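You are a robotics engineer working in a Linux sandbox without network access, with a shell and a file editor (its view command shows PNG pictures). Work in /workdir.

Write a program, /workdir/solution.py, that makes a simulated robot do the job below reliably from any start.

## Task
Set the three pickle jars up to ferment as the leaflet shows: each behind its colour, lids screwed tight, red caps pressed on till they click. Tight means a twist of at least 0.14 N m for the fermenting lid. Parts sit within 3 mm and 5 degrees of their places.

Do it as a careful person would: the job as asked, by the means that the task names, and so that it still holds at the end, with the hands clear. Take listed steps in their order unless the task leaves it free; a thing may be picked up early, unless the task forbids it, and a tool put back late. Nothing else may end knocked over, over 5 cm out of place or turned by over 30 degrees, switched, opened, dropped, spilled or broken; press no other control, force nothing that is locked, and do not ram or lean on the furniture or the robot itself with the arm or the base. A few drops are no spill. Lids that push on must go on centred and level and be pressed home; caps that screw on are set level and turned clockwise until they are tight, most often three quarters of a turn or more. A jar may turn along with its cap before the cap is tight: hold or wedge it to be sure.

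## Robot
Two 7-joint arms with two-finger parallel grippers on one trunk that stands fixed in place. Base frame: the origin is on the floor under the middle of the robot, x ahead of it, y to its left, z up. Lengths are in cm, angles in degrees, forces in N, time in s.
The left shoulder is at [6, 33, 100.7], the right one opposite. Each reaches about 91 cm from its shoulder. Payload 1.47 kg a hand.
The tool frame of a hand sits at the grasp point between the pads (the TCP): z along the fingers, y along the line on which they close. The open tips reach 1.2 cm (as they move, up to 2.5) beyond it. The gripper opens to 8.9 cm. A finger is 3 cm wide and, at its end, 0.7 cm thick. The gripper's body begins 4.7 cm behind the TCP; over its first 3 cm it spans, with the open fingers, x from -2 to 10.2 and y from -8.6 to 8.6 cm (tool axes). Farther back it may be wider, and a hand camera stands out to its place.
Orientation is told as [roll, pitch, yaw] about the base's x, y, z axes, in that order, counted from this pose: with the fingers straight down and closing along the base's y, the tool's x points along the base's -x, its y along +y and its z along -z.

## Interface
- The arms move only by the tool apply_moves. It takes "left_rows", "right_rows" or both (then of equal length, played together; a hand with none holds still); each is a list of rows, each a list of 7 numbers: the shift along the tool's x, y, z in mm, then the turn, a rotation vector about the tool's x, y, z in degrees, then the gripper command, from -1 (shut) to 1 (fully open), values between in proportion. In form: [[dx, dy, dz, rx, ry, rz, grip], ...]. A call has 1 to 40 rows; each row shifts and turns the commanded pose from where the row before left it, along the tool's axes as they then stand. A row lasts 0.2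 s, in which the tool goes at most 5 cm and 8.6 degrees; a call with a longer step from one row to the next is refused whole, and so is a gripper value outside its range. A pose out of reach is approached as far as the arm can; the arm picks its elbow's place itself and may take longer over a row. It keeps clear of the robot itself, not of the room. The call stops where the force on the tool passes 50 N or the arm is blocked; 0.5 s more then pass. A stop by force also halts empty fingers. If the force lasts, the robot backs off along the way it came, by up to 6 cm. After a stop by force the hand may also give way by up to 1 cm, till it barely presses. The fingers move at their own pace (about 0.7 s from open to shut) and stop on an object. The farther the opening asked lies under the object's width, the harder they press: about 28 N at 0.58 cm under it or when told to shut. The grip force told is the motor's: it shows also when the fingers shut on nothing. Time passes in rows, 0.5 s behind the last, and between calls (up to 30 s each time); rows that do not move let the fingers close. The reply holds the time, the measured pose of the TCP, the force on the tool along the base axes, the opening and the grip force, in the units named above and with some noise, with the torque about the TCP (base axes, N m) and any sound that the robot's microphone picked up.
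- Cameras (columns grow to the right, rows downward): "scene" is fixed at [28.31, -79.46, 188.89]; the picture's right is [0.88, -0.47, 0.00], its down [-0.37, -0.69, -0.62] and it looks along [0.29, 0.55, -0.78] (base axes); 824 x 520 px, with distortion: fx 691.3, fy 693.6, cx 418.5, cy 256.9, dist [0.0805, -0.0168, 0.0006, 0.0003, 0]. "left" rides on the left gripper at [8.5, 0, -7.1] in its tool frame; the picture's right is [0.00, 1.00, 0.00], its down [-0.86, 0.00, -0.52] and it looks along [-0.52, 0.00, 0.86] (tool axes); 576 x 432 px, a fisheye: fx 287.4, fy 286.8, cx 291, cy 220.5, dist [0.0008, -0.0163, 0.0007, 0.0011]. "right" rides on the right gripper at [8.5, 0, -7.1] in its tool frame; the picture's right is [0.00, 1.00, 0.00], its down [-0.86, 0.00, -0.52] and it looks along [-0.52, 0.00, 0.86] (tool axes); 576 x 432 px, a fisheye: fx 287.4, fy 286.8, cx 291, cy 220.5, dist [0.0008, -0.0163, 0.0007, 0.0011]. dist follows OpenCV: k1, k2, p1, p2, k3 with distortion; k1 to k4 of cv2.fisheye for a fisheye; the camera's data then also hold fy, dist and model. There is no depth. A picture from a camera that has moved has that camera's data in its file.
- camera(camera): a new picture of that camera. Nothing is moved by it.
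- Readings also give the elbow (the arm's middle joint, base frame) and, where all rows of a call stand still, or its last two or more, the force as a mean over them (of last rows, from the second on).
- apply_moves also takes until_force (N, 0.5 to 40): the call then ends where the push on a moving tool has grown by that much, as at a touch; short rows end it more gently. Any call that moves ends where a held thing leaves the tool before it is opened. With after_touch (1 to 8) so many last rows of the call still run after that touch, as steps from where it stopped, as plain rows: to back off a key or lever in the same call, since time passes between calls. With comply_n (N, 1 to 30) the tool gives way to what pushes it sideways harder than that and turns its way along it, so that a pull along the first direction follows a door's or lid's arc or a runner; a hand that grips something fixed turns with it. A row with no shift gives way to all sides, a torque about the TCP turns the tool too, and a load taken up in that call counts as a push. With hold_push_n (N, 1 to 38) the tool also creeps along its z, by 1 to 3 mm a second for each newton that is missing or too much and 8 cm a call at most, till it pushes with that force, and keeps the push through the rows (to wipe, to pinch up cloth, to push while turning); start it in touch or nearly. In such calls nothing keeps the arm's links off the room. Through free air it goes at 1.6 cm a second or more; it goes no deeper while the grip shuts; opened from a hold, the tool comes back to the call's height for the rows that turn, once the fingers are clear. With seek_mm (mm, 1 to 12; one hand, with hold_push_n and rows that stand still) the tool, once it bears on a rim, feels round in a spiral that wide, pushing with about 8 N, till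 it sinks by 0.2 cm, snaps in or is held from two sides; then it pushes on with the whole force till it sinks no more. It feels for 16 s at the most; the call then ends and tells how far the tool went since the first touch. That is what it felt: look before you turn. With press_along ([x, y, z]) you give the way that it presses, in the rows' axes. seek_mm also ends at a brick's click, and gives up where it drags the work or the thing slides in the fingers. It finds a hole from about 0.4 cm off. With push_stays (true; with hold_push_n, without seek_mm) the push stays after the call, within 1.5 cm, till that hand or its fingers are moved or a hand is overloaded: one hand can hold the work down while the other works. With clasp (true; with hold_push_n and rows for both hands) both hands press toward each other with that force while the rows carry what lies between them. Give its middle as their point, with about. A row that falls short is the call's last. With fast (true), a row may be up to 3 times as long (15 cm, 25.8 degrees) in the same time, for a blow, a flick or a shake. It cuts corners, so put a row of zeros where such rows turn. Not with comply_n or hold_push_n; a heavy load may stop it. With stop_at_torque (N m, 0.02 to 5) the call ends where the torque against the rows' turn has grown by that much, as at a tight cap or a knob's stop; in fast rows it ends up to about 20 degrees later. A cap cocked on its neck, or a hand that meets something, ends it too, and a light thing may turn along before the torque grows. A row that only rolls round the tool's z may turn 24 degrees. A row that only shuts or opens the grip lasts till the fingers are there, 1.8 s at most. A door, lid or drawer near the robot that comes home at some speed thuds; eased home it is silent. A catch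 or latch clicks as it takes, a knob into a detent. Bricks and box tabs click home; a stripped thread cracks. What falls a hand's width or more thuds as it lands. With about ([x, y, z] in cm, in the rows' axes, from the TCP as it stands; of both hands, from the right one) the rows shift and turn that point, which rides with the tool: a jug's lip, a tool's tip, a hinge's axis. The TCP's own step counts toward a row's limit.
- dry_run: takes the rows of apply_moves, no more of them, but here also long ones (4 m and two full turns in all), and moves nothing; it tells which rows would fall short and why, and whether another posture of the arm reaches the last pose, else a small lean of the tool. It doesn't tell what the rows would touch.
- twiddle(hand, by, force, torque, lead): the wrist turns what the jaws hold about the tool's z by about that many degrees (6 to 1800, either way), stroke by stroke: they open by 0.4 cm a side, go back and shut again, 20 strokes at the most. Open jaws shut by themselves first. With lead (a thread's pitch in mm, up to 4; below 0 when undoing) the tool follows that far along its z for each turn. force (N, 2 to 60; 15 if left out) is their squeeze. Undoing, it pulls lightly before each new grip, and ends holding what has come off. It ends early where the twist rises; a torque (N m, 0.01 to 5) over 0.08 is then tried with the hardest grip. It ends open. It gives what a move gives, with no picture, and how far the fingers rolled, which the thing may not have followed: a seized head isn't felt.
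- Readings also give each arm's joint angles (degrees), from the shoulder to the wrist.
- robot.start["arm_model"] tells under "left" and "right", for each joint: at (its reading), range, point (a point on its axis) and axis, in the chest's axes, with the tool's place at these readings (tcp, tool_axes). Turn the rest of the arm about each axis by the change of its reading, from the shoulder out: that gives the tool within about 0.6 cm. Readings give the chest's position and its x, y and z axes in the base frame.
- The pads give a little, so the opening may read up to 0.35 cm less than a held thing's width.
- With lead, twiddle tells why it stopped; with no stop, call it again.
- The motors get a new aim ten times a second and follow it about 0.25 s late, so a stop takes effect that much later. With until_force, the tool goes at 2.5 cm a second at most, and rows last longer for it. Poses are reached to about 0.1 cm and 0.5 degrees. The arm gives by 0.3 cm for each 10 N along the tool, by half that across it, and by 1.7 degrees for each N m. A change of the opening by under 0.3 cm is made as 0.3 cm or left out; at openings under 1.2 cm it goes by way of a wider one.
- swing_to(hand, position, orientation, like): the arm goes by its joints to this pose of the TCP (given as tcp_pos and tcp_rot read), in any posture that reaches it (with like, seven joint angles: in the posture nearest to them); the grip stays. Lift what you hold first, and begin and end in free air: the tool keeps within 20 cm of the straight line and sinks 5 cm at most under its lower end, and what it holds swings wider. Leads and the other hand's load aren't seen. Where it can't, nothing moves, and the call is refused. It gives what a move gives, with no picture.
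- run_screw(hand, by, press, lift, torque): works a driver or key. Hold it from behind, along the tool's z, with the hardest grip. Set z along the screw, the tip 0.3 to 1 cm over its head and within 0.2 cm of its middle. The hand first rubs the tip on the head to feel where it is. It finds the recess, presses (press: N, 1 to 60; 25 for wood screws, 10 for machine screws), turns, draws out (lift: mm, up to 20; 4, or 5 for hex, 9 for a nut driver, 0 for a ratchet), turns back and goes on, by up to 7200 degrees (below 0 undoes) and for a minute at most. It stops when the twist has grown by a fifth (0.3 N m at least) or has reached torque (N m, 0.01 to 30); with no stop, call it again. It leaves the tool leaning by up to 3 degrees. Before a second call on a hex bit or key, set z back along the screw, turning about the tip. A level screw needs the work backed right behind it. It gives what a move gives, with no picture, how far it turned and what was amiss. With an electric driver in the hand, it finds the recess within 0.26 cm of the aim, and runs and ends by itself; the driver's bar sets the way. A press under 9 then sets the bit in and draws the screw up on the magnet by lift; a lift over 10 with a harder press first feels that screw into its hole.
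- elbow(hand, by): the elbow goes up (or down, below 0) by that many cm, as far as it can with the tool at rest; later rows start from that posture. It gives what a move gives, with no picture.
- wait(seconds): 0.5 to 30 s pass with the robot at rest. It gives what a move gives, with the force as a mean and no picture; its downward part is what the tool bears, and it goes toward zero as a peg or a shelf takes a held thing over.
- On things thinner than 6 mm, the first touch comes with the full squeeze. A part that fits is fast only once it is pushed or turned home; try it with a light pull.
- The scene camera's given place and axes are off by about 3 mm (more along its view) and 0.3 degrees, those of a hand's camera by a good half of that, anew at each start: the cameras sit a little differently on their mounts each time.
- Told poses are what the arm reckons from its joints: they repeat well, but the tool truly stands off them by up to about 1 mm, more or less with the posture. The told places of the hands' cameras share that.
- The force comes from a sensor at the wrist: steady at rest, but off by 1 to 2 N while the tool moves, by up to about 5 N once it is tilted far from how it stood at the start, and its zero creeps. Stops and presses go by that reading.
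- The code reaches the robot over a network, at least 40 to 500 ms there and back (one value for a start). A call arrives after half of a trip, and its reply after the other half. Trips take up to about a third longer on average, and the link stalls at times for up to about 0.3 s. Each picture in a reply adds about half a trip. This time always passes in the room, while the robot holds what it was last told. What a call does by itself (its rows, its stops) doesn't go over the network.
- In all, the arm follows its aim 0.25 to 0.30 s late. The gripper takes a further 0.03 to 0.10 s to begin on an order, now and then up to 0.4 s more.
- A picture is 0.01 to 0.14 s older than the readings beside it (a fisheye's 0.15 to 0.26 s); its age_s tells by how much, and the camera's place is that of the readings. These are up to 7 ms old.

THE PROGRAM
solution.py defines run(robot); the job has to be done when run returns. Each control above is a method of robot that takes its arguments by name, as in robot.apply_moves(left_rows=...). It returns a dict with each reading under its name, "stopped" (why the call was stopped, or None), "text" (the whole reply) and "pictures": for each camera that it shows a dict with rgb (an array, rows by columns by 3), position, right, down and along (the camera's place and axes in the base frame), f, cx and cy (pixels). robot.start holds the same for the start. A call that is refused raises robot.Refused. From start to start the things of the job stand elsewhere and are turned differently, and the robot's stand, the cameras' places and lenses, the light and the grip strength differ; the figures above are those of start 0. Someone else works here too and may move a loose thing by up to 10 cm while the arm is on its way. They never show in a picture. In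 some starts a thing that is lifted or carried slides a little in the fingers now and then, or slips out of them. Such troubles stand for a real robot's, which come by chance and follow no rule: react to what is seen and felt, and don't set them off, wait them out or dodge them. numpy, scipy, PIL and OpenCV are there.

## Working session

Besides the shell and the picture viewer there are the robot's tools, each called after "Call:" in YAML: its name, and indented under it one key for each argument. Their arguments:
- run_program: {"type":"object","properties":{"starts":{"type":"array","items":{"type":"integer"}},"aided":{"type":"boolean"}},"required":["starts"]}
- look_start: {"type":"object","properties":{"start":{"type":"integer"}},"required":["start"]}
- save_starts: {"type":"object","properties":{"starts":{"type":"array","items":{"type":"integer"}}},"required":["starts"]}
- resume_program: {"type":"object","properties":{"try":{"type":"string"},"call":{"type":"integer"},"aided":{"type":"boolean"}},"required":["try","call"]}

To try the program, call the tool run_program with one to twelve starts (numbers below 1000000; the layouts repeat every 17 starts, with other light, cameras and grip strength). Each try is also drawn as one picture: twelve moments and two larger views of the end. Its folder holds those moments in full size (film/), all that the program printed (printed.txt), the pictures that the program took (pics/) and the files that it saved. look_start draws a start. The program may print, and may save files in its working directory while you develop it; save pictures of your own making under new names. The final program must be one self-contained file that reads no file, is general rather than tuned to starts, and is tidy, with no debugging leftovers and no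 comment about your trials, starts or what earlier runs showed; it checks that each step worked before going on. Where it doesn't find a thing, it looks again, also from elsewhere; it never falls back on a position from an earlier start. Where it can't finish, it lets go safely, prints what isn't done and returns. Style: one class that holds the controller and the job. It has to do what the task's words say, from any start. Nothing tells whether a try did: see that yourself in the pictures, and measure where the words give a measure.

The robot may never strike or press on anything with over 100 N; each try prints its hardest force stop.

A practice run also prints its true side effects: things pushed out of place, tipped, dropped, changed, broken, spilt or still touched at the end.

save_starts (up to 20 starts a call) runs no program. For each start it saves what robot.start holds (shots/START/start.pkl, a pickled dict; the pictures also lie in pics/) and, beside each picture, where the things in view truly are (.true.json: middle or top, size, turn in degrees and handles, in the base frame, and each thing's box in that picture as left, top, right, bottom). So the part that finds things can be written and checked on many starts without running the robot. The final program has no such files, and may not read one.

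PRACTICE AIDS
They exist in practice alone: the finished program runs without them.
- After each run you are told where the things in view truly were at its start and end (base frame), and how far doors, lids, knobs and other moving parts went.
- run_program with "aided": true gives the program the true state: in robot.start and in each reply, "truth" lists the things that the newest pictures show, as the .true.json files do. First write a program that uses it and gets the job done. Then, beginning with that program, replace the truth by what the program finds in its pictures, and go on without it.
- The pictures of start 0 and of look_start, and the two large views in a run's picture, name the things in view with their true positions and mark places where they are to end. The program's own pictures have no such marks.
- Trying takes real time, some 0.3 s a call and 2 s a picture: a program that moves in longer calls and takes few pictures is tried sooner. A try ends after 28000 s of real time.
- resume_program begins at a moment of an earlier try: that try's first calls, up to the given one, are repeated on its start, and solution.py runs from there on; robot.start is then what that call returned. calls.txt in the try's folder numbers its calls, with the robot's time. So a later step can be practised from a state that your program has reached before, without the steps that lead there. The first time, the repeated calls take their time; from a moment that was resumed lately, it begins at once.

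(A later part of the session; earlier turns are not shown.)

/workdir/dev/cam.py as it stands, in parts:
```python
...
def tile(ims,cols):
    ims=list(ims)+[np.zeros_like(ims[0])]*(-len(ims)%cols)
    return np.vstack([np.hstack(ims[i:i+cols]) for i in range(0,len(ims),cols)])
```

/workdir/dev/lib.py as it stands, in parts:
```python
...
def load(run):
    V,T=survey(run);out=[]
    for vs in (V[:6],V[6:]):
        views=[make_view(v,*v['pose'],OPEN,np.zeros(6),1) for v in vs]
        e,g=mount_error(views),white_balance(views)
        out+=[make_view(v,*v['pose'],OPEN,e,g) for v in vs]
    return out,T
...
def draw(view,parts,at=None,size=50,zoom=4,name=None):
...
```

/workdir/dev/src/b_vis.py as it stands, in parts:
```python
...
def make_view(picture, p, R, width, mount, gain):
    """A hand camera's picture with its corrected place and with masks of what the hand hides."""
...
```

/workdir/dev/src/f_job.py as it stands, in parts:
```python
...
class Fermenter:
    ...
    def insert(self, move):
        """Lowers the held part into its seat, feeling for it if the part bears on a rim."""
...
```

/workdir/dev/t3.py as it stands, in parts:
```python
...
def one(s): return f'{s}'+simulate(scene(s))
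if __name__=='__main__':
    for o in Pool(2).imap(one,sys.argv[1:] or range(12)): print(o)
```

```bash
cd /workdir && grep -v "^    " runs/010_start12/log.txt | head -22 | cut -c1-230; grep -v "^  \." runs/010_start13/log.txt | head -26; grep "jar.*\(True\|False\)" runs/010_start12/log.txt | head -3
cat > dev/looks.py <<'E'
# looks.py run size zoom cols n1 n2 ... : overlays of the fits made on pictures n
import sys; sys.path.insert(0,'dev')
from lib import *
def looks(run):
    shots,L=pickle.load(open(f'runs/{run}/looks.pkl','rb'))
    def view(n):
        pic,*a=shots[n];pic=dict(pic,rgb=cv2.imread(f"runs/{run}/pics/{n:03d}_{pic['hand']}.png")[...,::-1]);v=make_view(pic,*a);v.n=n;return v
    return view,L
if __name__=='__main__':
    ims=[];size,zoom,cols=int(sys.argv[1]),float(sys.argv[2]),int(sys.argv[3])
    for a in sys.argv[4:]:
        if '_' in a: view,L=looks(a);continue
        n=int(a);v=view(n);P=[l[1] for l in L if l[2][-1]==n]
        best={}
        for l in L:
            if l[2][-1]==n and (l[0] not in best or l[1].score>best[l[0]].score): best[l[0]]=l[1]
        P=list(best.values())
        im=draw(v,P,at=None if P else v.p+v.R@[0,0,3],size=size,zoom=zoom);cv2.putText(im,a,(4,16),0,.6,(255,255,0),2);ims.append(im)
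    cv2.imwrite('dev/a.png',tile(ims,cols))
E
ls runs/010_start13/pics | grep png | tr '\n' ' '
```

```text
  .1 t4 sw l0 [ 47.92  48.01 105.96] [-0.1, 10.0, -160.0] F [0.0, 0.3, 0.3] T [-0.02, 0.01, -0.01] w 8.88 q [-1, -15, -17, 120, -6, 65, 5]  
  .2 t8 sw r0 [ 48.02 -48.07 105.99] [0.0, 10.2, 160.0] F [0.0, 0.1, -0.3] T [-0.03, 0.0, -0.01] w 8.88 q [-18, -15, -1, 120, 0, 65, 1]  
  .3 t12 ap r18 [ 76.41 -39.91  96.33] [-0.2, 20.0, 179.9] F [-0.1, 0.3, 0.1] T [-0.04, 0.0, -0.01] w 8.88 q [-10, 34, 5, 78, 0, 49, -6]  
  .4 t13 ap r2 [ 76.44 -40.05  96.42] [0.3, 19.7, -179.9] F [-0.2, 0.6, -0.4] T [-0.09, -0.05, -0.03] w 8.88 q [-9, 34, 4, 78, -1, 49, -6]  
  .6 t16 ap r13 [ 76.44 -22.05  96.42] [0.3, 19.7, -179.9] F [0.0, 0.3, 0.0] T [-0.04, 0.0, -0.02] w 8.88 q [7, 35, 4, 75, -7, 51, 13]  
  .8 t20 ap r13 [76.37 -4.04 96.37] [0.3, 19.7, 180.0] F [-0.3, 0.1, -0.3] T [-0.02, -0.06, -0.01] w 8.88 q [24, 52, 2, 46, -11, 64, 28]  
  .10 t24 ap r15 [53.25 -4.05 95.95] [0.0, 24.8, -179.9] F [-0.2, 0.5, -0.3] T [-0.07, -0.03, -0.04] w 8.88 q [33, 4, 2, 121, -24, 37, 52]  
  .12 t27 ap r13 [ 53.26 -22.05  96.02] [0.0, 24.9, 179.9] F [-0.1, 0.2, -0.3] T [-0.03, -0.02, -0.02] w 8.88 q [24, -11, -9, 138, -16, 29, 27]  
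  .14 t30 ap r13 [ 53.21 -40.09  96.07] [0.1, 24.9, -179.9] F [-0.2, 0.7, 0.2] T [-0.1, -0.01, -0.05] w 8.88 q [19, -14, -28, 140, -5, 27, -6]  
  .15 t32 ap r2 [ 53.3  -39.95  95.94] [0.1, 24.9, -179.9] F [-0.5, 0.4, -0.3] T [-0.07, -0.09, -0.03] w 8.88 q [19, -14, -28, 140, -5, 27, -6]  
  .17 t35 ap r13 [ 48.03 -47.93 106.03] [-0.1, 10.1, 160.0] F [0.1, 0.4, -0.2] T [-0.06, 0.02, -0.02] w 8.88 q [11, -16, -27, 120, -9, 66, 7]  
  .18 t37 sw r0 [ 48.03 -47.98 105.96] [-0.1, 10.1, 160.1] F [-0.1, 0.4, -0.2] T [-0.06, -0.02, -0.01] w 8.88 q [-19, -14, -1, 120, 0, 65, 0]  
  .19 t43 ap l29 [76.5  49.94 96.49] [0.1, 20.1, -179.8] F [0.4, 0.0, 0.3] T [0.03, 0.07, 0.01] w 8.88 q [-6, 39, -14, 70, 17, 54, -23]  
  .21 t46 ap l13 [76.53 31.96 96.56] [0.1, 20.1, -179.8] F [-0.1, 0.3, 0.8] T [0.0, 0.02, 0.0] w 8.88 q [12, 33, -14, 79, 10, 49, -4]  
  .22 t48 ap l2 [76.4  32.   96.39] [0.1, 20.0, 179.7] F [0.3, 0.3, 0.8] T [-0.01, 0.08, -0.01] w 8.88 q [11, 33, -14, 79, 10, 48, -5]  
  .24 t51 ap l13 [76.38 13.94 96.36] [0.1, 20.0, 179.7] F [-0.1, 0.0, 0.1] T [0.02, -0.01, 0.0] w 8.88 q [26, 40, -14, 68, 4, 53, 14]  
  .26 t55 ap l15 [53.25 14.06 95.93] [-0.2, 24.9, 179.6] F [0.0, 0.0, 0.3] T [0.04, 0.01, 0.01] w 8.88 q [43, -5, -19, 132, -23, 32, 41]  
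  .28 t58 ap l13 [53.25 32.06 95.92] [-0.3, 25.0, 179.6] F [0.1, 0.1, 0.5] T [0.03, 0.04, 0.0] w 8.88 q [36, -16, -35, 141, -20, 28, 16]  
  .30 t62 ap l13 [53.34 50.08 95.93] [-0.1, 25.2, 179.6] F [0.0, 0.1, 0.5] T [0.03, 0.02, 0.0] w 8.88 q [42, -15, -63, 135, -7, 29, -18]  
SCENE [5, 7, 9, 11, 13, 16, 20, 23, 25, 27, 29, 31] {'purple': 0, 'orange': 0, 'green': 0} 
  .32 t79 ap l11 [ 48.03  48.07 105.98] [0.0, 10.1, -160.1] F [0.1, 0.1, 0.2] T [0.0, 0.01, 0.0] w 8.88 q [28, -20, -41, 119, -16, 67, 13]  
  .33 t81 sw l0 [ 47.96  47.99 105.99] [0.1, 10.1, -160.1] F [-0.1, -0.1, 0.4] T [0.02, 0.0, 0.0] w 8.88 q [2, -16, -19, 120, -6, 65, 5]  
SCENE [4, 6, 8, 10, 12, 14, 18, 21, 23, 25, 27, 29] {'purple': 0, 'orange': 0, 'green': 0} 
    stand [71.77  7.72 75.56] 0.84   
    leaflet [ 89.46 -19.06  74.53] 0.85   
    mat [68.76 36.23 74.36] 0.58   
    mat [ 69.25 -24.59  74.36] 0.53   
    rack [ 77.78 -24.97  76.07] 0.85   
    purplejar [74.79 27.05 79.98] 0.62  True 
    orangejar [74.78 45.37 79.86] 0.66  True 
    greenjar [74.8  36.19 80.04] 0.61  True 
    lid [62.8  36.21 76.34] 0.87   
    lid [62.8  45.4  76.31] 0.86   
    lid [62.8  27.04 76.37] 0.86   
    cap [ 60.04 -36.28  75.75] 0.72   
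    cap [ 62.17 -16.72  75.67] 0.70   
    cap [ 61.8  -24.21  75.7 ] 0.67   
    float [ 66.14 -11.57  76.67] 0.72   
    float [ 73.8  -14.15  76.77] 0.66   
    float [ 69.28 -24.52  76.74] 0.65   
    airlock [ 55.37 -28.42  78.63] 0.57   
    airlock [ 51.62 -18.54  78.58] 0.50   
    airlock [54.48 -5.33 78.48] 0.46  
PICK orangejar [74.78 45.37 79.86] left lean 8 cost 0.9
 fit_resting #32 orangejar [74.7  45.41 79.86] sc 0.63 tilt 0.0 ERR [-0.1   0.01 -0.14] ttilt 0 dyaw -0.4 moved [-0.08  0.04 -0.  ]
 fit_resting #34 orangejar [74.72 45.42 79.86] sc 0.32 tilt 0.0 ERR [-0.08  0.02 -0.14] ttilt 0 dyaw -0.4 moved [ 0.02  0.01 -0.01]
PRINT Starting over from a new look: the jar is not where it was
SCENE [41, 43, 45, 47, 49, 51, 56, 58, 60, 62, 64, 66] {'purple': 0, 'orange': 0, 'green': 0} 
    purplejar [75.1  29.3  80.07] 0.65  True 
    orangejar [71.23 47.29 79.94] 0.49  True 
    greenjar [73.16 38.29 80.04] 0.53  True 
000_left.png 000_right.png 000_scene.png 005_right.png 008_right.png 010_right.png 013_right.png 015_right.png 018_right.png 023_left.png 026_left.png 029_left.png 031_left.png 034_left.png 036_left.png 040_left.png 042_left.png 052_right.png 054_right.png 057_right.png 059_right.png 062_right.png 064_right.png 071_left.png 073_left.png 076_left.png 078_left.png 080_left.png 083_left.png 087_left.png 089_left.png 
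```

```bash
cd /workdir; ls; ls dev dev/src runs | head -120; wc -l dev/src/*; cat dev/build.py; cat dev/src/a_geo.py
```

```text
dev
pics
runs
shots
solution.py
start0
dev:
a.png
b.png
base.py
build.py
c.png
cam.py
lib.py
looks.py
m0.png
m1.png
m2.png
m3.png
mont.py
src
sub.py
t1.py
t2.py
t3.py
truth_list.py

dev/src:
a_geo.py
b_vis.py
c_fit.py
d_plan.py
e_next.py
f_job.py
z_debug.py

runs:
002_start0
004_start2
005_start12
006_start12
007_start12
008_start12
009_start0
009_start1
009_start10
009_start11
009_start2
009_start3
009_start4
009_start5
009_start6
009_start7
009_start8
009_start9
010_start12
010_start13
   99 dev/src/a_geo.py
  134 dev/src/b_vis.py
  362 dev/src/c_fit.py
  193 dev/src/d_plan.py
  210 dev/src/e_next.py
  415 dev/src/f_job.py
   78 dev/src/z_debug.py
 1491 total
import glob,sys
fs=sorted(glob.glob('/workdir/dev/src/[a-z]_*.py'))
if 'final' in sys.argv: fs=[f for f in fs if 'z_debug' not in f]
s=''.join(open(f).read() for f in fs)
if 'final' not in sys.argv: s+=''.join('\n'+a for a in sys.argv[1:])+'\n'
compile(s,'s','exec');open('/workdir/solution.py','w').write(s);print(len(s.splitlines()),'lines')
"""Sets three pickle jars up to ferment: jars into the stand, then lids, airlocks, floats and caps.

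Lengths are in cm, angles in degrees, forces in N. A pose is a position p with a matrix R whose
columns are the frame's axes. A part's frame sits in the middle of its foot with z along its axis.
"""
from functools import lru_cache
from itertools import permutations, product
from types import SimpleNamespace as Record

import cv2
import numpy as np
from scipy.spatial.transform import Rotation

X, Y, Z = np.eye(3)
TOOL_DOWN = np.diag([-1.0, 1.0, -1.0])
OPEN = 8.89
CAMERA = np.array([8.5, 0.0, -7.1])

# Half width and height of each kind of part.
RADIUS = {"jar": 2.9, "lid": 2.9, "airlock": 1.7, "float": 1.1, "cap": 2.0}
HEIGHT = {"jar": 10.0, "lid": 2.7, "airlock": 9.4, "float": 3.6, "cap": 1.5, "stand": 3.4, "rack": 2.0,
          "mat": 1.0, "leaflet": 0.0}
ROUND = ("lid", "airlock", "float", "cap")
COLOURS = ("purple", "orange", "green")
POCKET_PITCH = 8.2


# ---------------------------------------------------------------- geometry

def unit(v):
    return v / (np.linalg.norm(v, axis=-1, keepdims=True) + 1e-12)


def turn(vector):
    """The matrix of a rotation vector given in degrees."""
    return cv2.Rodrigues(np.radians(np.asarray(vector, float)))[0]


def turn_vector(R):
    return Rotation.from_matrix(R).as_rotvec(degrees=True)


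def heading(v):
    return np.degrees(np.arctan2(v[1], v[0]))


def wrap(angle, period=360.0):
    return (angle + period / 2) % period - period / 2


def angle_between(a, b):
    return np.degrees(np.arccos(np.clip(unit(a) @ unit(b), -1, 1)))


def aim(azimuth, tilt):
    """Tool axes with the fingers tilted from straight down toward an azimuth, the camera on top."""
    return turn(azimuth * Z) @ turn(-tilt * Y) @ np.diag([1.0, -1.0, -1.0])


def middle(part):
    return part.p + part.R[:, 2] * HEIGHT[part.kind] / 2


def moved(part, p, R):
    """A copy of a part at another pose."""
    return Record(**{**vars(part), "p": p, "R": R})


def is_lying(part):
    return abs(part.R[2, 2]) < 0.5


def finger_reach(width):
    """How far the finger tips stand beyond the TCP at an opening."""
    return np.sqrt(5.5 ** 2 - (3.546 - (OPEN - width) / 2) ** 2) - 3.004


def box_points(xs, ys, zs, step=np.inf):
    """Points on the faces of a box, at most one step apart."""
    axes = [np.linspace(a, b, 2 + int(abs(b - a) / step)) for a, b in (xs, ys, zs)]
    grid = np.stack(np.meshgrid(*axes, indexing="ij"), -1)
    inner = np.zeros(grid.shape[:3], bool)
    inner[1:-1, 1:-1, 1:-1] = True
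    return grid[~inner]


def finger_pieces(width, step=np.inf):
    """Convex pieces of both fingers as points in the tool frame."""
    h, t = width / 2, finger_reach(width)
    knuckle = np.array([0, 5.05 + 0.41 * width, -3.55 - 0.25 * width - 0.0115 * width ** 2])
    pivot, bend = np.array([0, h + 1.05, t - 4.5]), np.array([0, h + 2.3, t - 5.9])
    joint = box_points((-1.35, 1.35), (-0.55, 0.55), (-0.55, 0.55), step)
    pieces = [box_points((-1.5, 1.5), (h, h + 0.7), (t - 3.8, t - 0.25), step),
              box_points((-1.25, 1.25), (h, h + 0.7), (t - 0.25, t), step),
              box_points((-0.8, 0.8), (h + 0.2, h + 1.25), (t - 4.5, t - 0.85), step),
              np.vstack([joint + p for p in np.linspace(pivot, bend, 3)]),
              np.vstack([joint * [0.5, 1, 1] + p for p in np.linspace(bend, knuckle - 0.55 * Y, 3)])]
    return pieces + [piece * [1, -1, 1] for piece in pieces]
```

```bash
cd /workdir; cat dev/src/b_vis.py dev/src/c_fit.py
```

```text
# ---------------------------------------------------------------- pictures

# Each filter is a mix of R, G and B that is bright on one kind of surface and dark on the table.
FILTERS = {"green": (-0.5, 1.0, -0.6), "purple": (0.5, -1.0, 0.6), "orange": (0.6, -0.75, -0.1),
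           "red": (0.6, -0.7, -0.3), "light": (0.2, 0.2, 0.0), "warm": (0.4, 0.0, -0.4)}
WOOD = np.array([1.25, 1.0, 0.62])


def project(view, points):
    q = (points - view.pos) @ view.axes.T
    r = np.hypot(q[..., 0], q[..., 1]) + 1e-9
    t = np.arctan2(r, q[..., 2])
    scale = t * np.polyval([*view.dist[::-1], 1.0], t * t) / r
    return q[..., :2] * scale[..., None] * view.focal + view.centre


def sample(image, pixels):
    grid = pixels.astype(np.float32)
    if grid.ndim == 2:
        return sample(image, grid[None])[0]
    return cv2.remap(image, grid, None, cv2.INTER_LINEAR, borderMode=cv2.BORDER_CONSTANT)


def make_view(picture, p, R, width, mount, gain):
    """A hand camera's picture with its corrected place and with masks of what the hand hides."""
    axes = np.array([picture[name] for name in ("right", "down", "along")], float)
    view = Record(rgb=picture["rgb"].astype(np.float32) * np.float32(gain), filtered={},
                  pos=picture["position"] + mount[:3] @ axes, axes=turn(mount[3:]).T @ axes,
                  focal=np.array([picture["f"], picture["fy"]]), dist=np.array(picture["dist"]),
                  centre=np.array([picture["cx"], picture["cy"]]), p=p, R=R, width=width)
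    rows, columns = np.indices(view.rgb.shape[:2])
    body = project(view, p + R @ [3.1, 0.0, -4.6])[1] - 12
    view.open = np.float32((np.hypot(columns - view.centre[0], rows - view.centre[1]) < 1.03 * view.focal[0])
                           & (rows > 2) & (rows < body) & (columns > 2) & (columns < columns.max() - 2))
    view.clear = view.open.copy()
    for piece in finger_pieces(width):
        blank(view, p + piece @ R.T)
    return view


def blank(view, points):
    """Marks the hull of some points as hiding what is behind it."""
    hull = cv2.convexHull(np.round(project(view, points)).astype(np.int32))
    cv2.fillConvexPoly(view.clear, hull, 0)
    cv2.polylines(view.clear, [hull], True, 0, 9)


def visible(view, points):
    """Which points are in the picture and not behind a finger or a held part."""
    pixels, local = project(view, points), (points - view.p) @ view.R
    between = (np.abs(local[:, 1]) < view.width / 2 - 0.1) & (not hasattr(view, "load"))
    return np.where(between, sample(view.open, pixels), sample(view.clear, pixels)) > 0.99


def filtered(view, name):
    if name not in view.filtered:
        if name == "pale":
            channels = cv2.split(view.rgb)
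            image = 0.6 * np.min(channels, 0) - 0.25 * np.max(channels, 0)
        else:
            image = view.rgb @ np.float32(FILTERS[name])
        view.filtered[name] = np.maximum(cv2.GaussianBlur(image, (0, 0), 0.8), 0)
    return view.filtered[name]


def white_balance(views):
    """Gains that give the table's wood, the commonest warm bright colour, its usual hue."""
    pixels = np.vstack([view.rgb[::4, ::4][view.clear[::4, ::4] > 0] for view in views]) + 1
    warmth = (pixels[:, 0] - pixels[:, 2]) * (pixels.max(1) < 250)
    pixels = pixels[warmth > np.percentile(warmth, 60)]
    return WOOD / np.median(pixels / pixels[:, 1:2], axis=0)


def edge_normals(view, points, along, outward):
    pixels = project(view, points)
    normals = unit((project(view, points + 0.02 * along) - pixels)[:, ::-1] * [1, -1])
    side = np.sum((project(view, points + 0.02 * outward) - pixels) * normals, 1)
    return pixels, normals * np.where(side < 0, -1, 1)[:, None]


def find_edges(image, pixels, normals, reach):
    """Along each normal, the offset at which the image falls off, and how clean that edge is (0 to 1)."""
    offsets = np.arange(-reach - 1.5, reach + 1.6, 0.5)
    line = pixels[:, None] + normals[:, None] * offsets[:, None]
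    aside = normals[:, None, ::-1] * [1, -1]
    left, right = sample(image, line - aside), sample(image, line + aside)
    profile = (left + right + sample(image, line)) / 3
    fall, cross = (profile[:, :-4] - profile[:, 4:]) / 2, (left - right)[:, 2:-2] / 2
    offsets = offsets[2:-2]
    peak = (fall[:, 1:-1] >= fall[:, :-2]) & (fall[:, 1:-1] > fall[:, 2:])
    merit = np.sqrt(np.maximum(fall - np.abs(cross), 0)) * np.exp(-0.5 * (offsets / reach) ** 2)
    rows, best = np.arange(len(pixels)), 1 + np.argmax(merit[:, 1:-1] * peak, 1)
    a, b, c = (fall[rows, best + i] for i in (-1, 0, 1))
    quality = np.clip((b - 0.3) / (np.hypot(b, 2 * cross[rows, best]) + 1.0), 0, 1) * peak[rows, best - 1]
    return offsets[best] + np.clip(0.25 * (c - a) / (2 * b - a - c + 1e-6), -0.5, 0.5), quality


def pixel_gradient(view, points, normals):
    """How many pixels along its normal each point moves for a cm along each base axis."""
    steps = project(view, points[:, None] + 0.01 * np.eye(3)) - project(view, points)[:, None]
    return np.einsum("nij,nj->ni", steps, normals) / 0.01


def line_edge(a, b, outward, count):
    a, b = np.asarray(a, float), np.asarray(b, float)
    share = (np.arange(count)[:, None] + 0.5) / count
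    return np.stack(np.broadcast_arrays(a + share * (b - a), unit(b - a), np.asarray(outward, float)), 1)


def mount_error(views):
    """Shift and turn of a hand camera off its told place, from the outline of the open fingers."""
    view, h = views[0], OPEN / 2
    image = -cv2.GaussianBlur(np.mean([v.rgb.mean(2) for v in views], 0), (0, 0), 0.7)
    edges = np.vstack([line_edge((1.0, h, 1.12), (-1.0, h, 1.12), -Y, 14),
                       line_edge((-1.46, h, 0.6), (-1.46, h, -2.0), -Y, 18),
                       line_edge((1.5, h + 0.72, 0.7), (1.5, h + 0.72, -0.5), Y, 14),
                       line_edge((1.45, h + 0.3, 1.12), (1.45, h + 0.6, 1.12), X + Z, 8)])
    edges = np.vstack([edges, edges * [1, -1, 1]]) @ view.R.T
    points, error = view.p + edges[:, 0], np.zeros(7)
    prior = np.diag(np.array([0.2, 0.2, 0.3, 0.1, 0.1, 0.15, 1.0]) ** -2.0)
    for reach in (12, 8, 4, 3, 2, 2):
        trial = Record(**{**vars(view), "pos": view.pos + error[:3] @ view.axes,
                          "axes": turn(error[3:6]).T @ view.axes})
        pixels, normals = edge_normals(trial, points, edges[:, 1], edges[:, 2])
        offset, quality = find_edges(image, pixels, normals, reach)
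        slope = -pixel_gradient(trial, points, normals)
        J = np.c_[slope @ view.axes.T, np.radians(np.cross(points - trial.pos, slope)) @ view.axes.T,
                  np.ones(len(points))]
        offset -= error[6]
        weighted = J.T * quality / (1 + (3 * offset / reach) ** 2)
        error += np.linalg.solve(weighted @ J + prior, weighted @ offset - prior @ error)
    return error[:6]


# ---------------------------------------------------------------- outlines and pose fitting

def circle(radius, z, count=40):
    """Edge samples, each a point, a direction along the edge and a direction out of the shape."""
    a = np.linspace(0, 2 * np.pi, count, endpoint=False)
    outward = np.stack([np.cos(a), np.sin(a), 0 * a], 1)
    return np.stack([radius * outward + z * Z, np.cross(Z, outward), outward], 1)


def rectangle(centre, half_x, half_y, corner=0.2, step=0.5):
    sides = []
    for out, along, depth, half in ((X, Y, half_x, half_y - corner), (Y, X, half_y, half_x - corner)):
        for sign in (1, -1):
            mid = np.array(centre) + sign * depth * out
            sides.append(line_edge(mid - half * along, mid + half * along, sign * out, int(2 * half / step) + 1))
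    return np.vstack(sides)


def inverted(edges):
    return edges * [[1], [1], [-1]]


def facing(edges, eye):
    return np.sum((eye - edges[:, 0]) * edges[:, 2], 1) > 0


def cylinder_sides(eye, r0, z0, r1, z1, count):
    distance = np.hypot(*eye[:2])
    radius = r0 + (r1 - r0) * (eye[2] - z0) / (z1 - z0)
    if distance < 1.05 * abs(radius) + 0.12 * abs(eye[2] - z0):
        return np.zeros((0, 3, 3))
    outs = [turn((heading(eye) + s * np.degrees(np.arccos(radius / distance))) * Z)[:, 0] for s in (1, -1)]
    return np.vstack([line_edge(r0 * out + z0 * Z, r1 * out + z1 * Z, out, count) for out in outs])


def cylinder(eye, radius, z0, z1, count=40):
    """The silhouette of a solid cylinder."""
    edges = [cylinder_sides(eye, radius, z0, radius, z1, int(count * (z1 - z0) / (8 * radius)) + 1)]
    for z, seen in ((z0, eye[2] < z0), (z1, eye[2] > z1)):
        rim = circle(radius, z, count)
        rim = rim[facing(rim, eye) != seen]
        rim[:, 2, 2] = 1 if z == z1 else -1
        edges.append(rim)
    return np.vstack(edges)


def outline(part, eye):
    """The edges of a part that show from an eye point in its frame, by the filter that finds them."""
    if part.kind == "cap":
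        return {"red": cylinder(eye, 2.0, 0.0, 1.5, 56)}
    if part.kind == "float":
        return {"green": cylinder(eye, 1.1, 0.0, 3.6)}
    if part.kind == "lid":
        return {"pale": np.vstack([circle(2.88, 1.6, 56), inverted(cylinder(eye, 1.0, 1.6, 2.65, 28))])}
    if part.kind == "airlock":
        rim = circle(1.7, 9.4, 48)
        if eye[2] - 9.4 > 0.6 * np.hypot(*eye[:2]):
            edges = [rim, inverted(circle(1.55, 9.4, 32))]
        else:
            edges = [rim[facing(rim, eye) != (eye[2] > 9.4)] + [0 * Z, 0 * Z, Z],
                     cylinder_sides(eye, 0.6, 3.15, 1.6, 3.75, 4)]
        edges.append(cylinder_sides(eye, 1.63, 3.9, 1.7, 9.3, 20))
        if eye[2] < 1.6 * np.hypot(*eye[:2]):
            edges.append(cylinder_sides(eye, 0.45, 0.1, 0.45, 1.6, 8))
        return {"pale": np.vstack(edges)}
    if part.kind == "jar":
        corners = circle(1.0, 7.0, 20)
        corners = corners[np.abs(corners[:, 0, :2]).min(1) > 0.1]
        corners[:, 0, :2] += 1.7 * np.sign(corners[:, 0, :2])
        edges = [rectangle(7.0 * Z, 2.7, 2.7, 1.0, 0.3), corners]
        return {part.colour: np.vstack(edges)}
    if part.kind == "stand":
        places = POCKET_PITCH * np.arange(-1, 2)
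        edges = {colour: rectangle((x, -3.6, 3.4), 3.3, 1.2) for colour, x in zip(COLOURS, places)}
        return {**edges, "light": np.vstack([inverted(rectangle((x, 1.4, 3.4), 3.0, 3.0)) for x in places])}
    if part.kind == "leaflet":
        sides = [line_edge((s * 21, 0, 0), (s * 21, 1.5, 2.6), s * X, 6) for s in (1, -1)]
        return {"pale": np.vstack([line_edge(-21 * X, 21 * X, -Y, 60), *sides])}
    if part.kind == "mat":
        top, foot = (rectangle(z * Z, 13.0, 12.0, step=1.0) for z in (1, 0))
        return {"warm": inverted(np.vstack([top[~facing(top, eye)], foot[facing(foot, eye)]]))}
    holes = [inverted(circle(0.5, 2.1, 10)) + [x * X, 0 * Z, 0 * Z] for x in (-7.5, 0, 7.5)]
    return {"light": np.vstack([rectangle(2.1 * Z, 11.0, 1.85, step=0.8), *holes])}


def match_edges(part, view, reach):
    """For each visible outline point: where it is, its normal, the edge's offset and its quality."""
    found = []
    for name, edges in outline(part, (view.pos - part.p) @ part.R).items():
        edges = edges @ part.R.T
        edges = edges[visible(view, part.p + edges[:, 0])]
        if len(edges):
            points = part.p + edges[:, 0]
            pixels, normals = edge_normals(view, points, edges[:, 1], edges[:, 2])
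            found.append((points, normals, *find_edges(filtered(view, name), pixels, normals, reach)))
    return [np.concatenate(column) for column in zip(*found)]


def near_views(part, views, most=4):
    """The nearest views that show the part."""
    near = [view for view in views if visible(view, part.p + HEIGHT[part.kind] * part.R[:, 2:].T)[0]]
    return sorted(near, key=lambda view: np.linalg.norm(view.pos - part.p))[:most]


def fit_pose(part, views, shift, twist, axes=np.eye(3), reaches=(6, 4, 3, 2, 2)):
    """Moves a part's outline onto the edges; shift and twist tell its doubt along the given axes."""
    doubt = np.r_[shift, twist, 0.7] + 1e-4
    prior, change, start = np.diag(doubt ** -2.0), np.zeros(7), part
    for reach in reaches:
        A, b = prior.copy(), -prior @ change
        for view in views:
            found = match_edges(part, view, reach)
            if found:
                points, normals, offset, quality = found
                slope = pixel_gradient(view, points, normals)
                J = np.c_[slope @ axes, np.radians(np.cross(points - middle(part), slope)) @ axes,
                          np.ones(len(points))]
                offset = offset - change[6]
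                weighted = J.T * quality ** 2 / (1 + (2.5 * offset / reach) ** 2)
                A, b = A + weighted @ J, b + weighted @ offset
        change += np.linalg.solve(A, b)
        R = turn(axes @ change[3:6]) @ start.R
        part = moved(start, middle(start) + axes @ change[:3] - R[:, 2] * HEIGHT[part.kind] / 2, R)
    part.score = agreement(part, views)
    return part


def agreement(part, views):
    """The share of a part's visible outline that lies on clean edges."""
    found = [match_edges(part, view, 2) for view in views]
    marks = [quality * np.exp(-(offset / 2) ** 2) for _, _, offset, quality in filter(None, found)]
    return sum(m.sum() for m in marks) / (sum(map(len, marks)) + 4)


# ---------------------------------------------------------------- searching the table

CELL = 0.2
CORNER = np.array([44.0, -54.0])
GRID = (300, 610)


def plane_points(z, window=np.s_[:, :]):
    cells = np.moveaxis(np.indices(GRID, np.float32), 0, -1)[window]
    return np.dstack([CORNER + CELL * cells, np.full(cells.shape[:2], z)])


def plane_average(views, z, measure):
    """The mean over the views of something measured on their pictures laid onto a level plane."""
    total, weights = 0.0, np.full((*GRID, 1), 0.02, np.float32)
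    for view in views:
        i, j = ((view.pos[:2] - CORNER) / CELL).astype(int)
        window = np.s_[max(i - 130, 0):i + 130, max(j - 130, 0):j + 130]
        points = plane_points(z, window)
        pixels = project(view, points)
        weight = ((sample(view.clear, pixels) > 0.99) * unit(view.pos - points)[..., 2] ** 4)[..., None]
        value = measure(view, pixels)
        total = total + np.zeros((*GRID, value.shape[2]), np.float32)
        total[window] += weight * value
        weights[window] += weight
    return total / weights


def plane_edges(views, z, name):
    """The direction in which a filter falls off, long where the views agree on an edge in the plane."""
    def falls(view, pixels):
        image = cv2.GaussianBlur(sample(filtered(view, name), pixels), (0, 0), 0.7)
        slope = np.dstack(np.gradient(image))
        return -slope / (np.linalg.norm(slope, axis=2, keepdims=True) + 1.5)
    return plane_average(views, z, falls)


# For each way that a kind can rest: the height of its telling edges, and the turns to try.
STANDING = {"cap": (1.2, [0]), "float": (3.4, [0]), "lid": (1.7, [0]), "airlock": (9.4, [0]),
            "jar": (7.0, range(0, 90, 10)), "stand": (3.4, range(-135, -44, 3)),
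            "rack": (2.1, range(-135, -44, 3)), "mat": (1.0, range(0, 180, 3)),
            "leaflet": (0.0, np.arange(-135, -44, 1.5))}
LYING = {"float": (1.1, range(0, 180, 15)), "airlock": (1.7, range(0, 360, 8))}


def candidates(blank_part, views, ground, lying, count):
    """The poses on a level ground at which a part's outline from above best meets the edges."""
    height, yaws = (LYING if lying else STANDING)[blank_part.kind]
    tipped = turn(90 * Y) if lying else np.eye(3)
    centre = HEIGHT[blank_part.kind] / 2 * Z
    shape = outline(blank_part, centre + 300 * tipped[2])
    fields = {name: plane_edges(views, ground + height, name) for name in shape}
    size = int(max(np.linalg.norm(((edges[:, 0] - centre) @ tipped.T)[:, :2], axis=1).max()
                   for edges in shape.values()) / CELL) + 2
    best, best_yaw = np.zeros(GRID, np.float32), np.zeros(GRID)
    for yaw in yaws:
        R, score = turn(yaw * Z) @ tipped, 0
        for name, edges in shape.items():
            outward = unit((edges[:, 2] @ R.T)[:, :2])
            cells = np.round((((edges[:, 0] - centre) @ R.T)[:, :2] + 0.08 * outward) / CELL).astype(int) + size
            kernel = np.zeros((2 * size + 1, 2 * size + 1, 2), np.float32)
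            np.add.at(kernel, tuple(cells.T), outward / sum(map(len, shape.values())))
            score = score + sum(cv2.filter2D(fields[name][..., k], -1, kernel[..., k]) for k in (0, 1))
        best_yaw[score > best] = yaw
        best = np.maximum(best, score)
    poses = []
    while len(poses) < count and best.max() > 0.1:
        i, j = np.unravel_index(best.argmax(), GRID)
        R = turn(best_yaw[i, j] * Z) @ tipped
        mid = np.r_[CORNER + CELL * np.array([i, j]), ground + (height if lying else centre[2])]
        poses.append(moved(blank_part, mid - R @ centre, R))
        cv2.circle(best, (int(j), int(i)), 12, 0, -1)
    return poses


def fit_resting(part, views, rise=0.5):
    """Refines the pose of a part that rests on something; rise is the doubt about its height."""
    if is_lying(part):
        return fit_pose(part, views, (3, 3, rise), (0, rise, 20), turn(heading(part.R[:, 2]) * Z))
    if part.kind == "cap" and len(views) > 2:
        tipped = fit_pose(part, views, (3, 3, rise), (15, 15, 0))
        if angle_between(tipped.R[:, 2], Z) > 10:
            return tipped
    return fit_pose(part, views, (3, 3, rise), (0, 0, 0 if part.kind in ROUND else 20))


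# Middle and half width of the hue, and the range of the saturation, of each kind of surface.
TINT = {"cap": (3, 13, 0.5, 1), "float": (48, 17, 0.35, 1), "lid": (0, 180, 0, 0.33),
        "airlock": (0, 180, 0, 0.33), "leaflet": (0, 180, 0, 0.42),
        "purple": (320, 35, 0.1, 1), "orange": (24, 14, 0.2, 1), "green": (85, 38, 0.1, 1)}
LEAST_SCORE = 0.34


def right_colour(part, views):
    name = part.colour or part.kind
    if name not in TINT:
        return True
    if part.kind == "leaflet":
        spots = np.linspace((-19, 0.6, 1.0), (19, 0.6, 1.0), 20)
    elif part.kind == "airlock" or is_lying(part):
        spots = circle(0.5 * RADIUS[part.kind], 0.53 * HEIGHT[part.kind], 12)[:, 0]
    else:
        spots = circle(0.7 * RADIUS[part.kind], STANDING[part.kind][0], 12)[:, 0]
    points = part.p + spots @ part.R.T
    rgb = np.median(np.vstack([sample(view.rgb, project(view, points)) for view in views[:3]]), 0)
    hue, saturation, _ = cv2.cvtColor(rgb[None, None], cv2.COLOR_RGB2HSV)[0, 0]
    mid, spread, low, high = TINT[name]
    return abs(wrap(hue - mid)) <= spread and low <= saturation <= high


def spine(part):
    """Points along the thick stretch of a part's axis."""
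    shares = (0.55, 0.7, 0.85) if part.kind == "airlock" else (0.25, 0.5, 0.75)
    return part.p + HEIGHT[part.kind] * np.outer(shares, part.R[:, 2])


def overlaps(part, other):
    """Whether a part would take the place of another thing, seen from above."""
    x, y, _ = (middle(part) - other.p) @ other.R
    if other.kind == "leaflet":
        return abs(x) < 22 and y > -0.5
    if other.kind == "mat":
        return part.kind == "mat" and np.hypot(x, y) < 23
    if part.kind not in RADIUS:
        return False
    if other.kind in ("stand", "rack"):
        return abs(x) < 12 and abs(y) < (5 if other.kind == "stand" else 1) and part.p[2] < other.p[2] + 1.8
    gap = np.linalg.norm(spine(part)[:, None, :2] - spine(other)[:, :2], axis=2).min()
    return gap < 0.75 * (RADIUS[part.kind] + RADIUS[other.kind])


def search(kind, colour, count, views, grounds, known):
    """Finds up to count parts of a kind that rest on one of the grounds, beside the known things."""
    trials, found = [], []
    for lying in (False, True)[:1 + (kind in LYING)]:
        for ground in grounds:
            for part in candidates(Record(kind=kind, colour=colour), views, ground, lying, 2 * count + 6):
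                near = near_views(part, views)
                if near and not any(overlaps(part, other) for other in known) and right_colour(part, near):
                    trials.append(fit_resting(part, near))
    for part in sorted(trials, key=lambda part: -part.score):
        clear = part.score > LEAST_SCORE * (0.65 if kind == "mat" else 1)
        if clear and len(found) < count and not any(overlaps(part, other) for other in known + found):
            found.append(part)
    return found


def face_label(jar, views, others):
    """The jar with its frame turned so that its label lies on the -y side, like the stand's colours."""
    marks = []
    for quarter in range(4):
        R = jar.R @ turn(90 * quarter * Z)
        label, plain = (jar.p + box_points((-1.5, 1.5), (-2.9, -2.9), zs, 0.6) @ R.T for zs in ((4.4, 5.6), (2, 3)))
        contrasts = []
        for view in views:
            ray = view.pos - label.mean(0)
            line = label.mean(0) + np.outer(np.linspace(0, 2.5, 8), ray / ray[2])
            hidden = any(np.abs((line - o.p) @ o.R)[:, :2].max(1).min() < 2.8 for o in others if o is not jar)
            if unit(ray) @ R[:, 1] < -0.22 and not hidden and visible(view, np.vstack([label, plain])).all():
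                bright, dark = (sample(filtered(view, "pale"), project(view, s)).mean() for s in (label, plain))
                contrasts.append(bright - dark)
        marks.append(max(contrasts, default=6.0))
    jar = moved(jar, jar.p, jar.R @ turn(90 * np.argmax(marks) * Z))
    jar.sure = max(marks) > 10
    return jar


def end_shade(part, views, top):
    """How bright one end of a lying float is beside its side, or None if no view shows that end."""
    end, outward = part.p + top * HEIGHT["float"] * part.R[:, 2], (2 * top - 1) * part.R[:, 2]
    points = np.array([end + 0.1 * Z, middle(part) + RADIUS["float"] * Z])
    shades = [np.divide(*sample(view.rgb, project(view, points))[:, 1] + 1) for view in views
              if 0.4 < unit(view.pos - end) @ outward < 0.85 and visible(view, points).all()]
    return np.median(shades) if shades else None


def open_end_down(part, views):
    """A lying float with its foot at the darker end, which is the open one."""
    foot, top = (end_shade(part, views, top) or 0.4 for top in (False, True))
    if foot > top:
        part = moved(part, part.p + HEIGHT["float"] * part.R[:, 2], turn(180 * Z) @ part.R)
    part.sure = min(foot, top) < 0.1
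    return part


def cloth_heaps(views, table):
    """The cells of the table that heaps of yellow cloth cover."""
    def yellow(view, pixels):
        return np.float32(sample(filtered(view, "green"), pixels) > 0.13 * sample(view.rgb, pixels)[..., 1])[..., None]

    share = cv2.blur(plane_average(views, table + 2, yellow), (9, 9))
    return cv2.morphologyEx(np.uint8(share > 0.4), cv2.MORPH_OPEN, disc(4.5)) > 0


def disc(radius):
    return cv2.getStructuringElement(cv2.MORPH_ELLIPSE, (2 * int(round(radius / CELL)) + 1,) * 2)


def fit_widely(part, views):
    """Fits an upright part whose height is known and whose place may be a little off."""
    best = fit_resting(part, views, rise=0.05)
    for offset in circle(0.7, 0.0, 6)[:, 0]:
        if best.score < 0.5:
            trial = fit_resting(moved(part, part.p + offset, part.R), views, rise=0.05)
            best = max(best, trial, key=lambda seen: seen.score)
    return best


def fit_held(held, view):
    """The pose in the tool frame of a part that may have slid or turned between the pads."""
    def fit(slide, pitch, doubt, twist):
        pads = (finger_reach(view.width) - 1.5) * Z
        p, R = pads + slide + turn(pitch * Y) @ (held.p - pads), turn(pitch * Y) @ held.R
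        return fit_pose(moved(held, view.p + view.R @ p, view.R @ R), [view], (doubt, 0.05, doubt),
                        (0, twist, 0), view.R)

    steady = best = fit(0 * Z, 0, 0.1, 0)
    free = fit(0 * Z, 0, 0.5, 5)
    if free.score > steady.score + 0.06:
        best = free
    if best.score < 0.45:
        starts = product((-0.6, 0, 0.6), (0, 0.6, 1.2), (-12, 0, 12))
        free = max((fit(x * X + z * Z, pitch, 0.5, 8) for x, z, pitch in starts), key=lambda seen: seen.score)
        if free.score > best.score + 0.1:
            best = free
    return moved(best, (best.p - view.p) @ view.R, view.R.T @ best.R)
```

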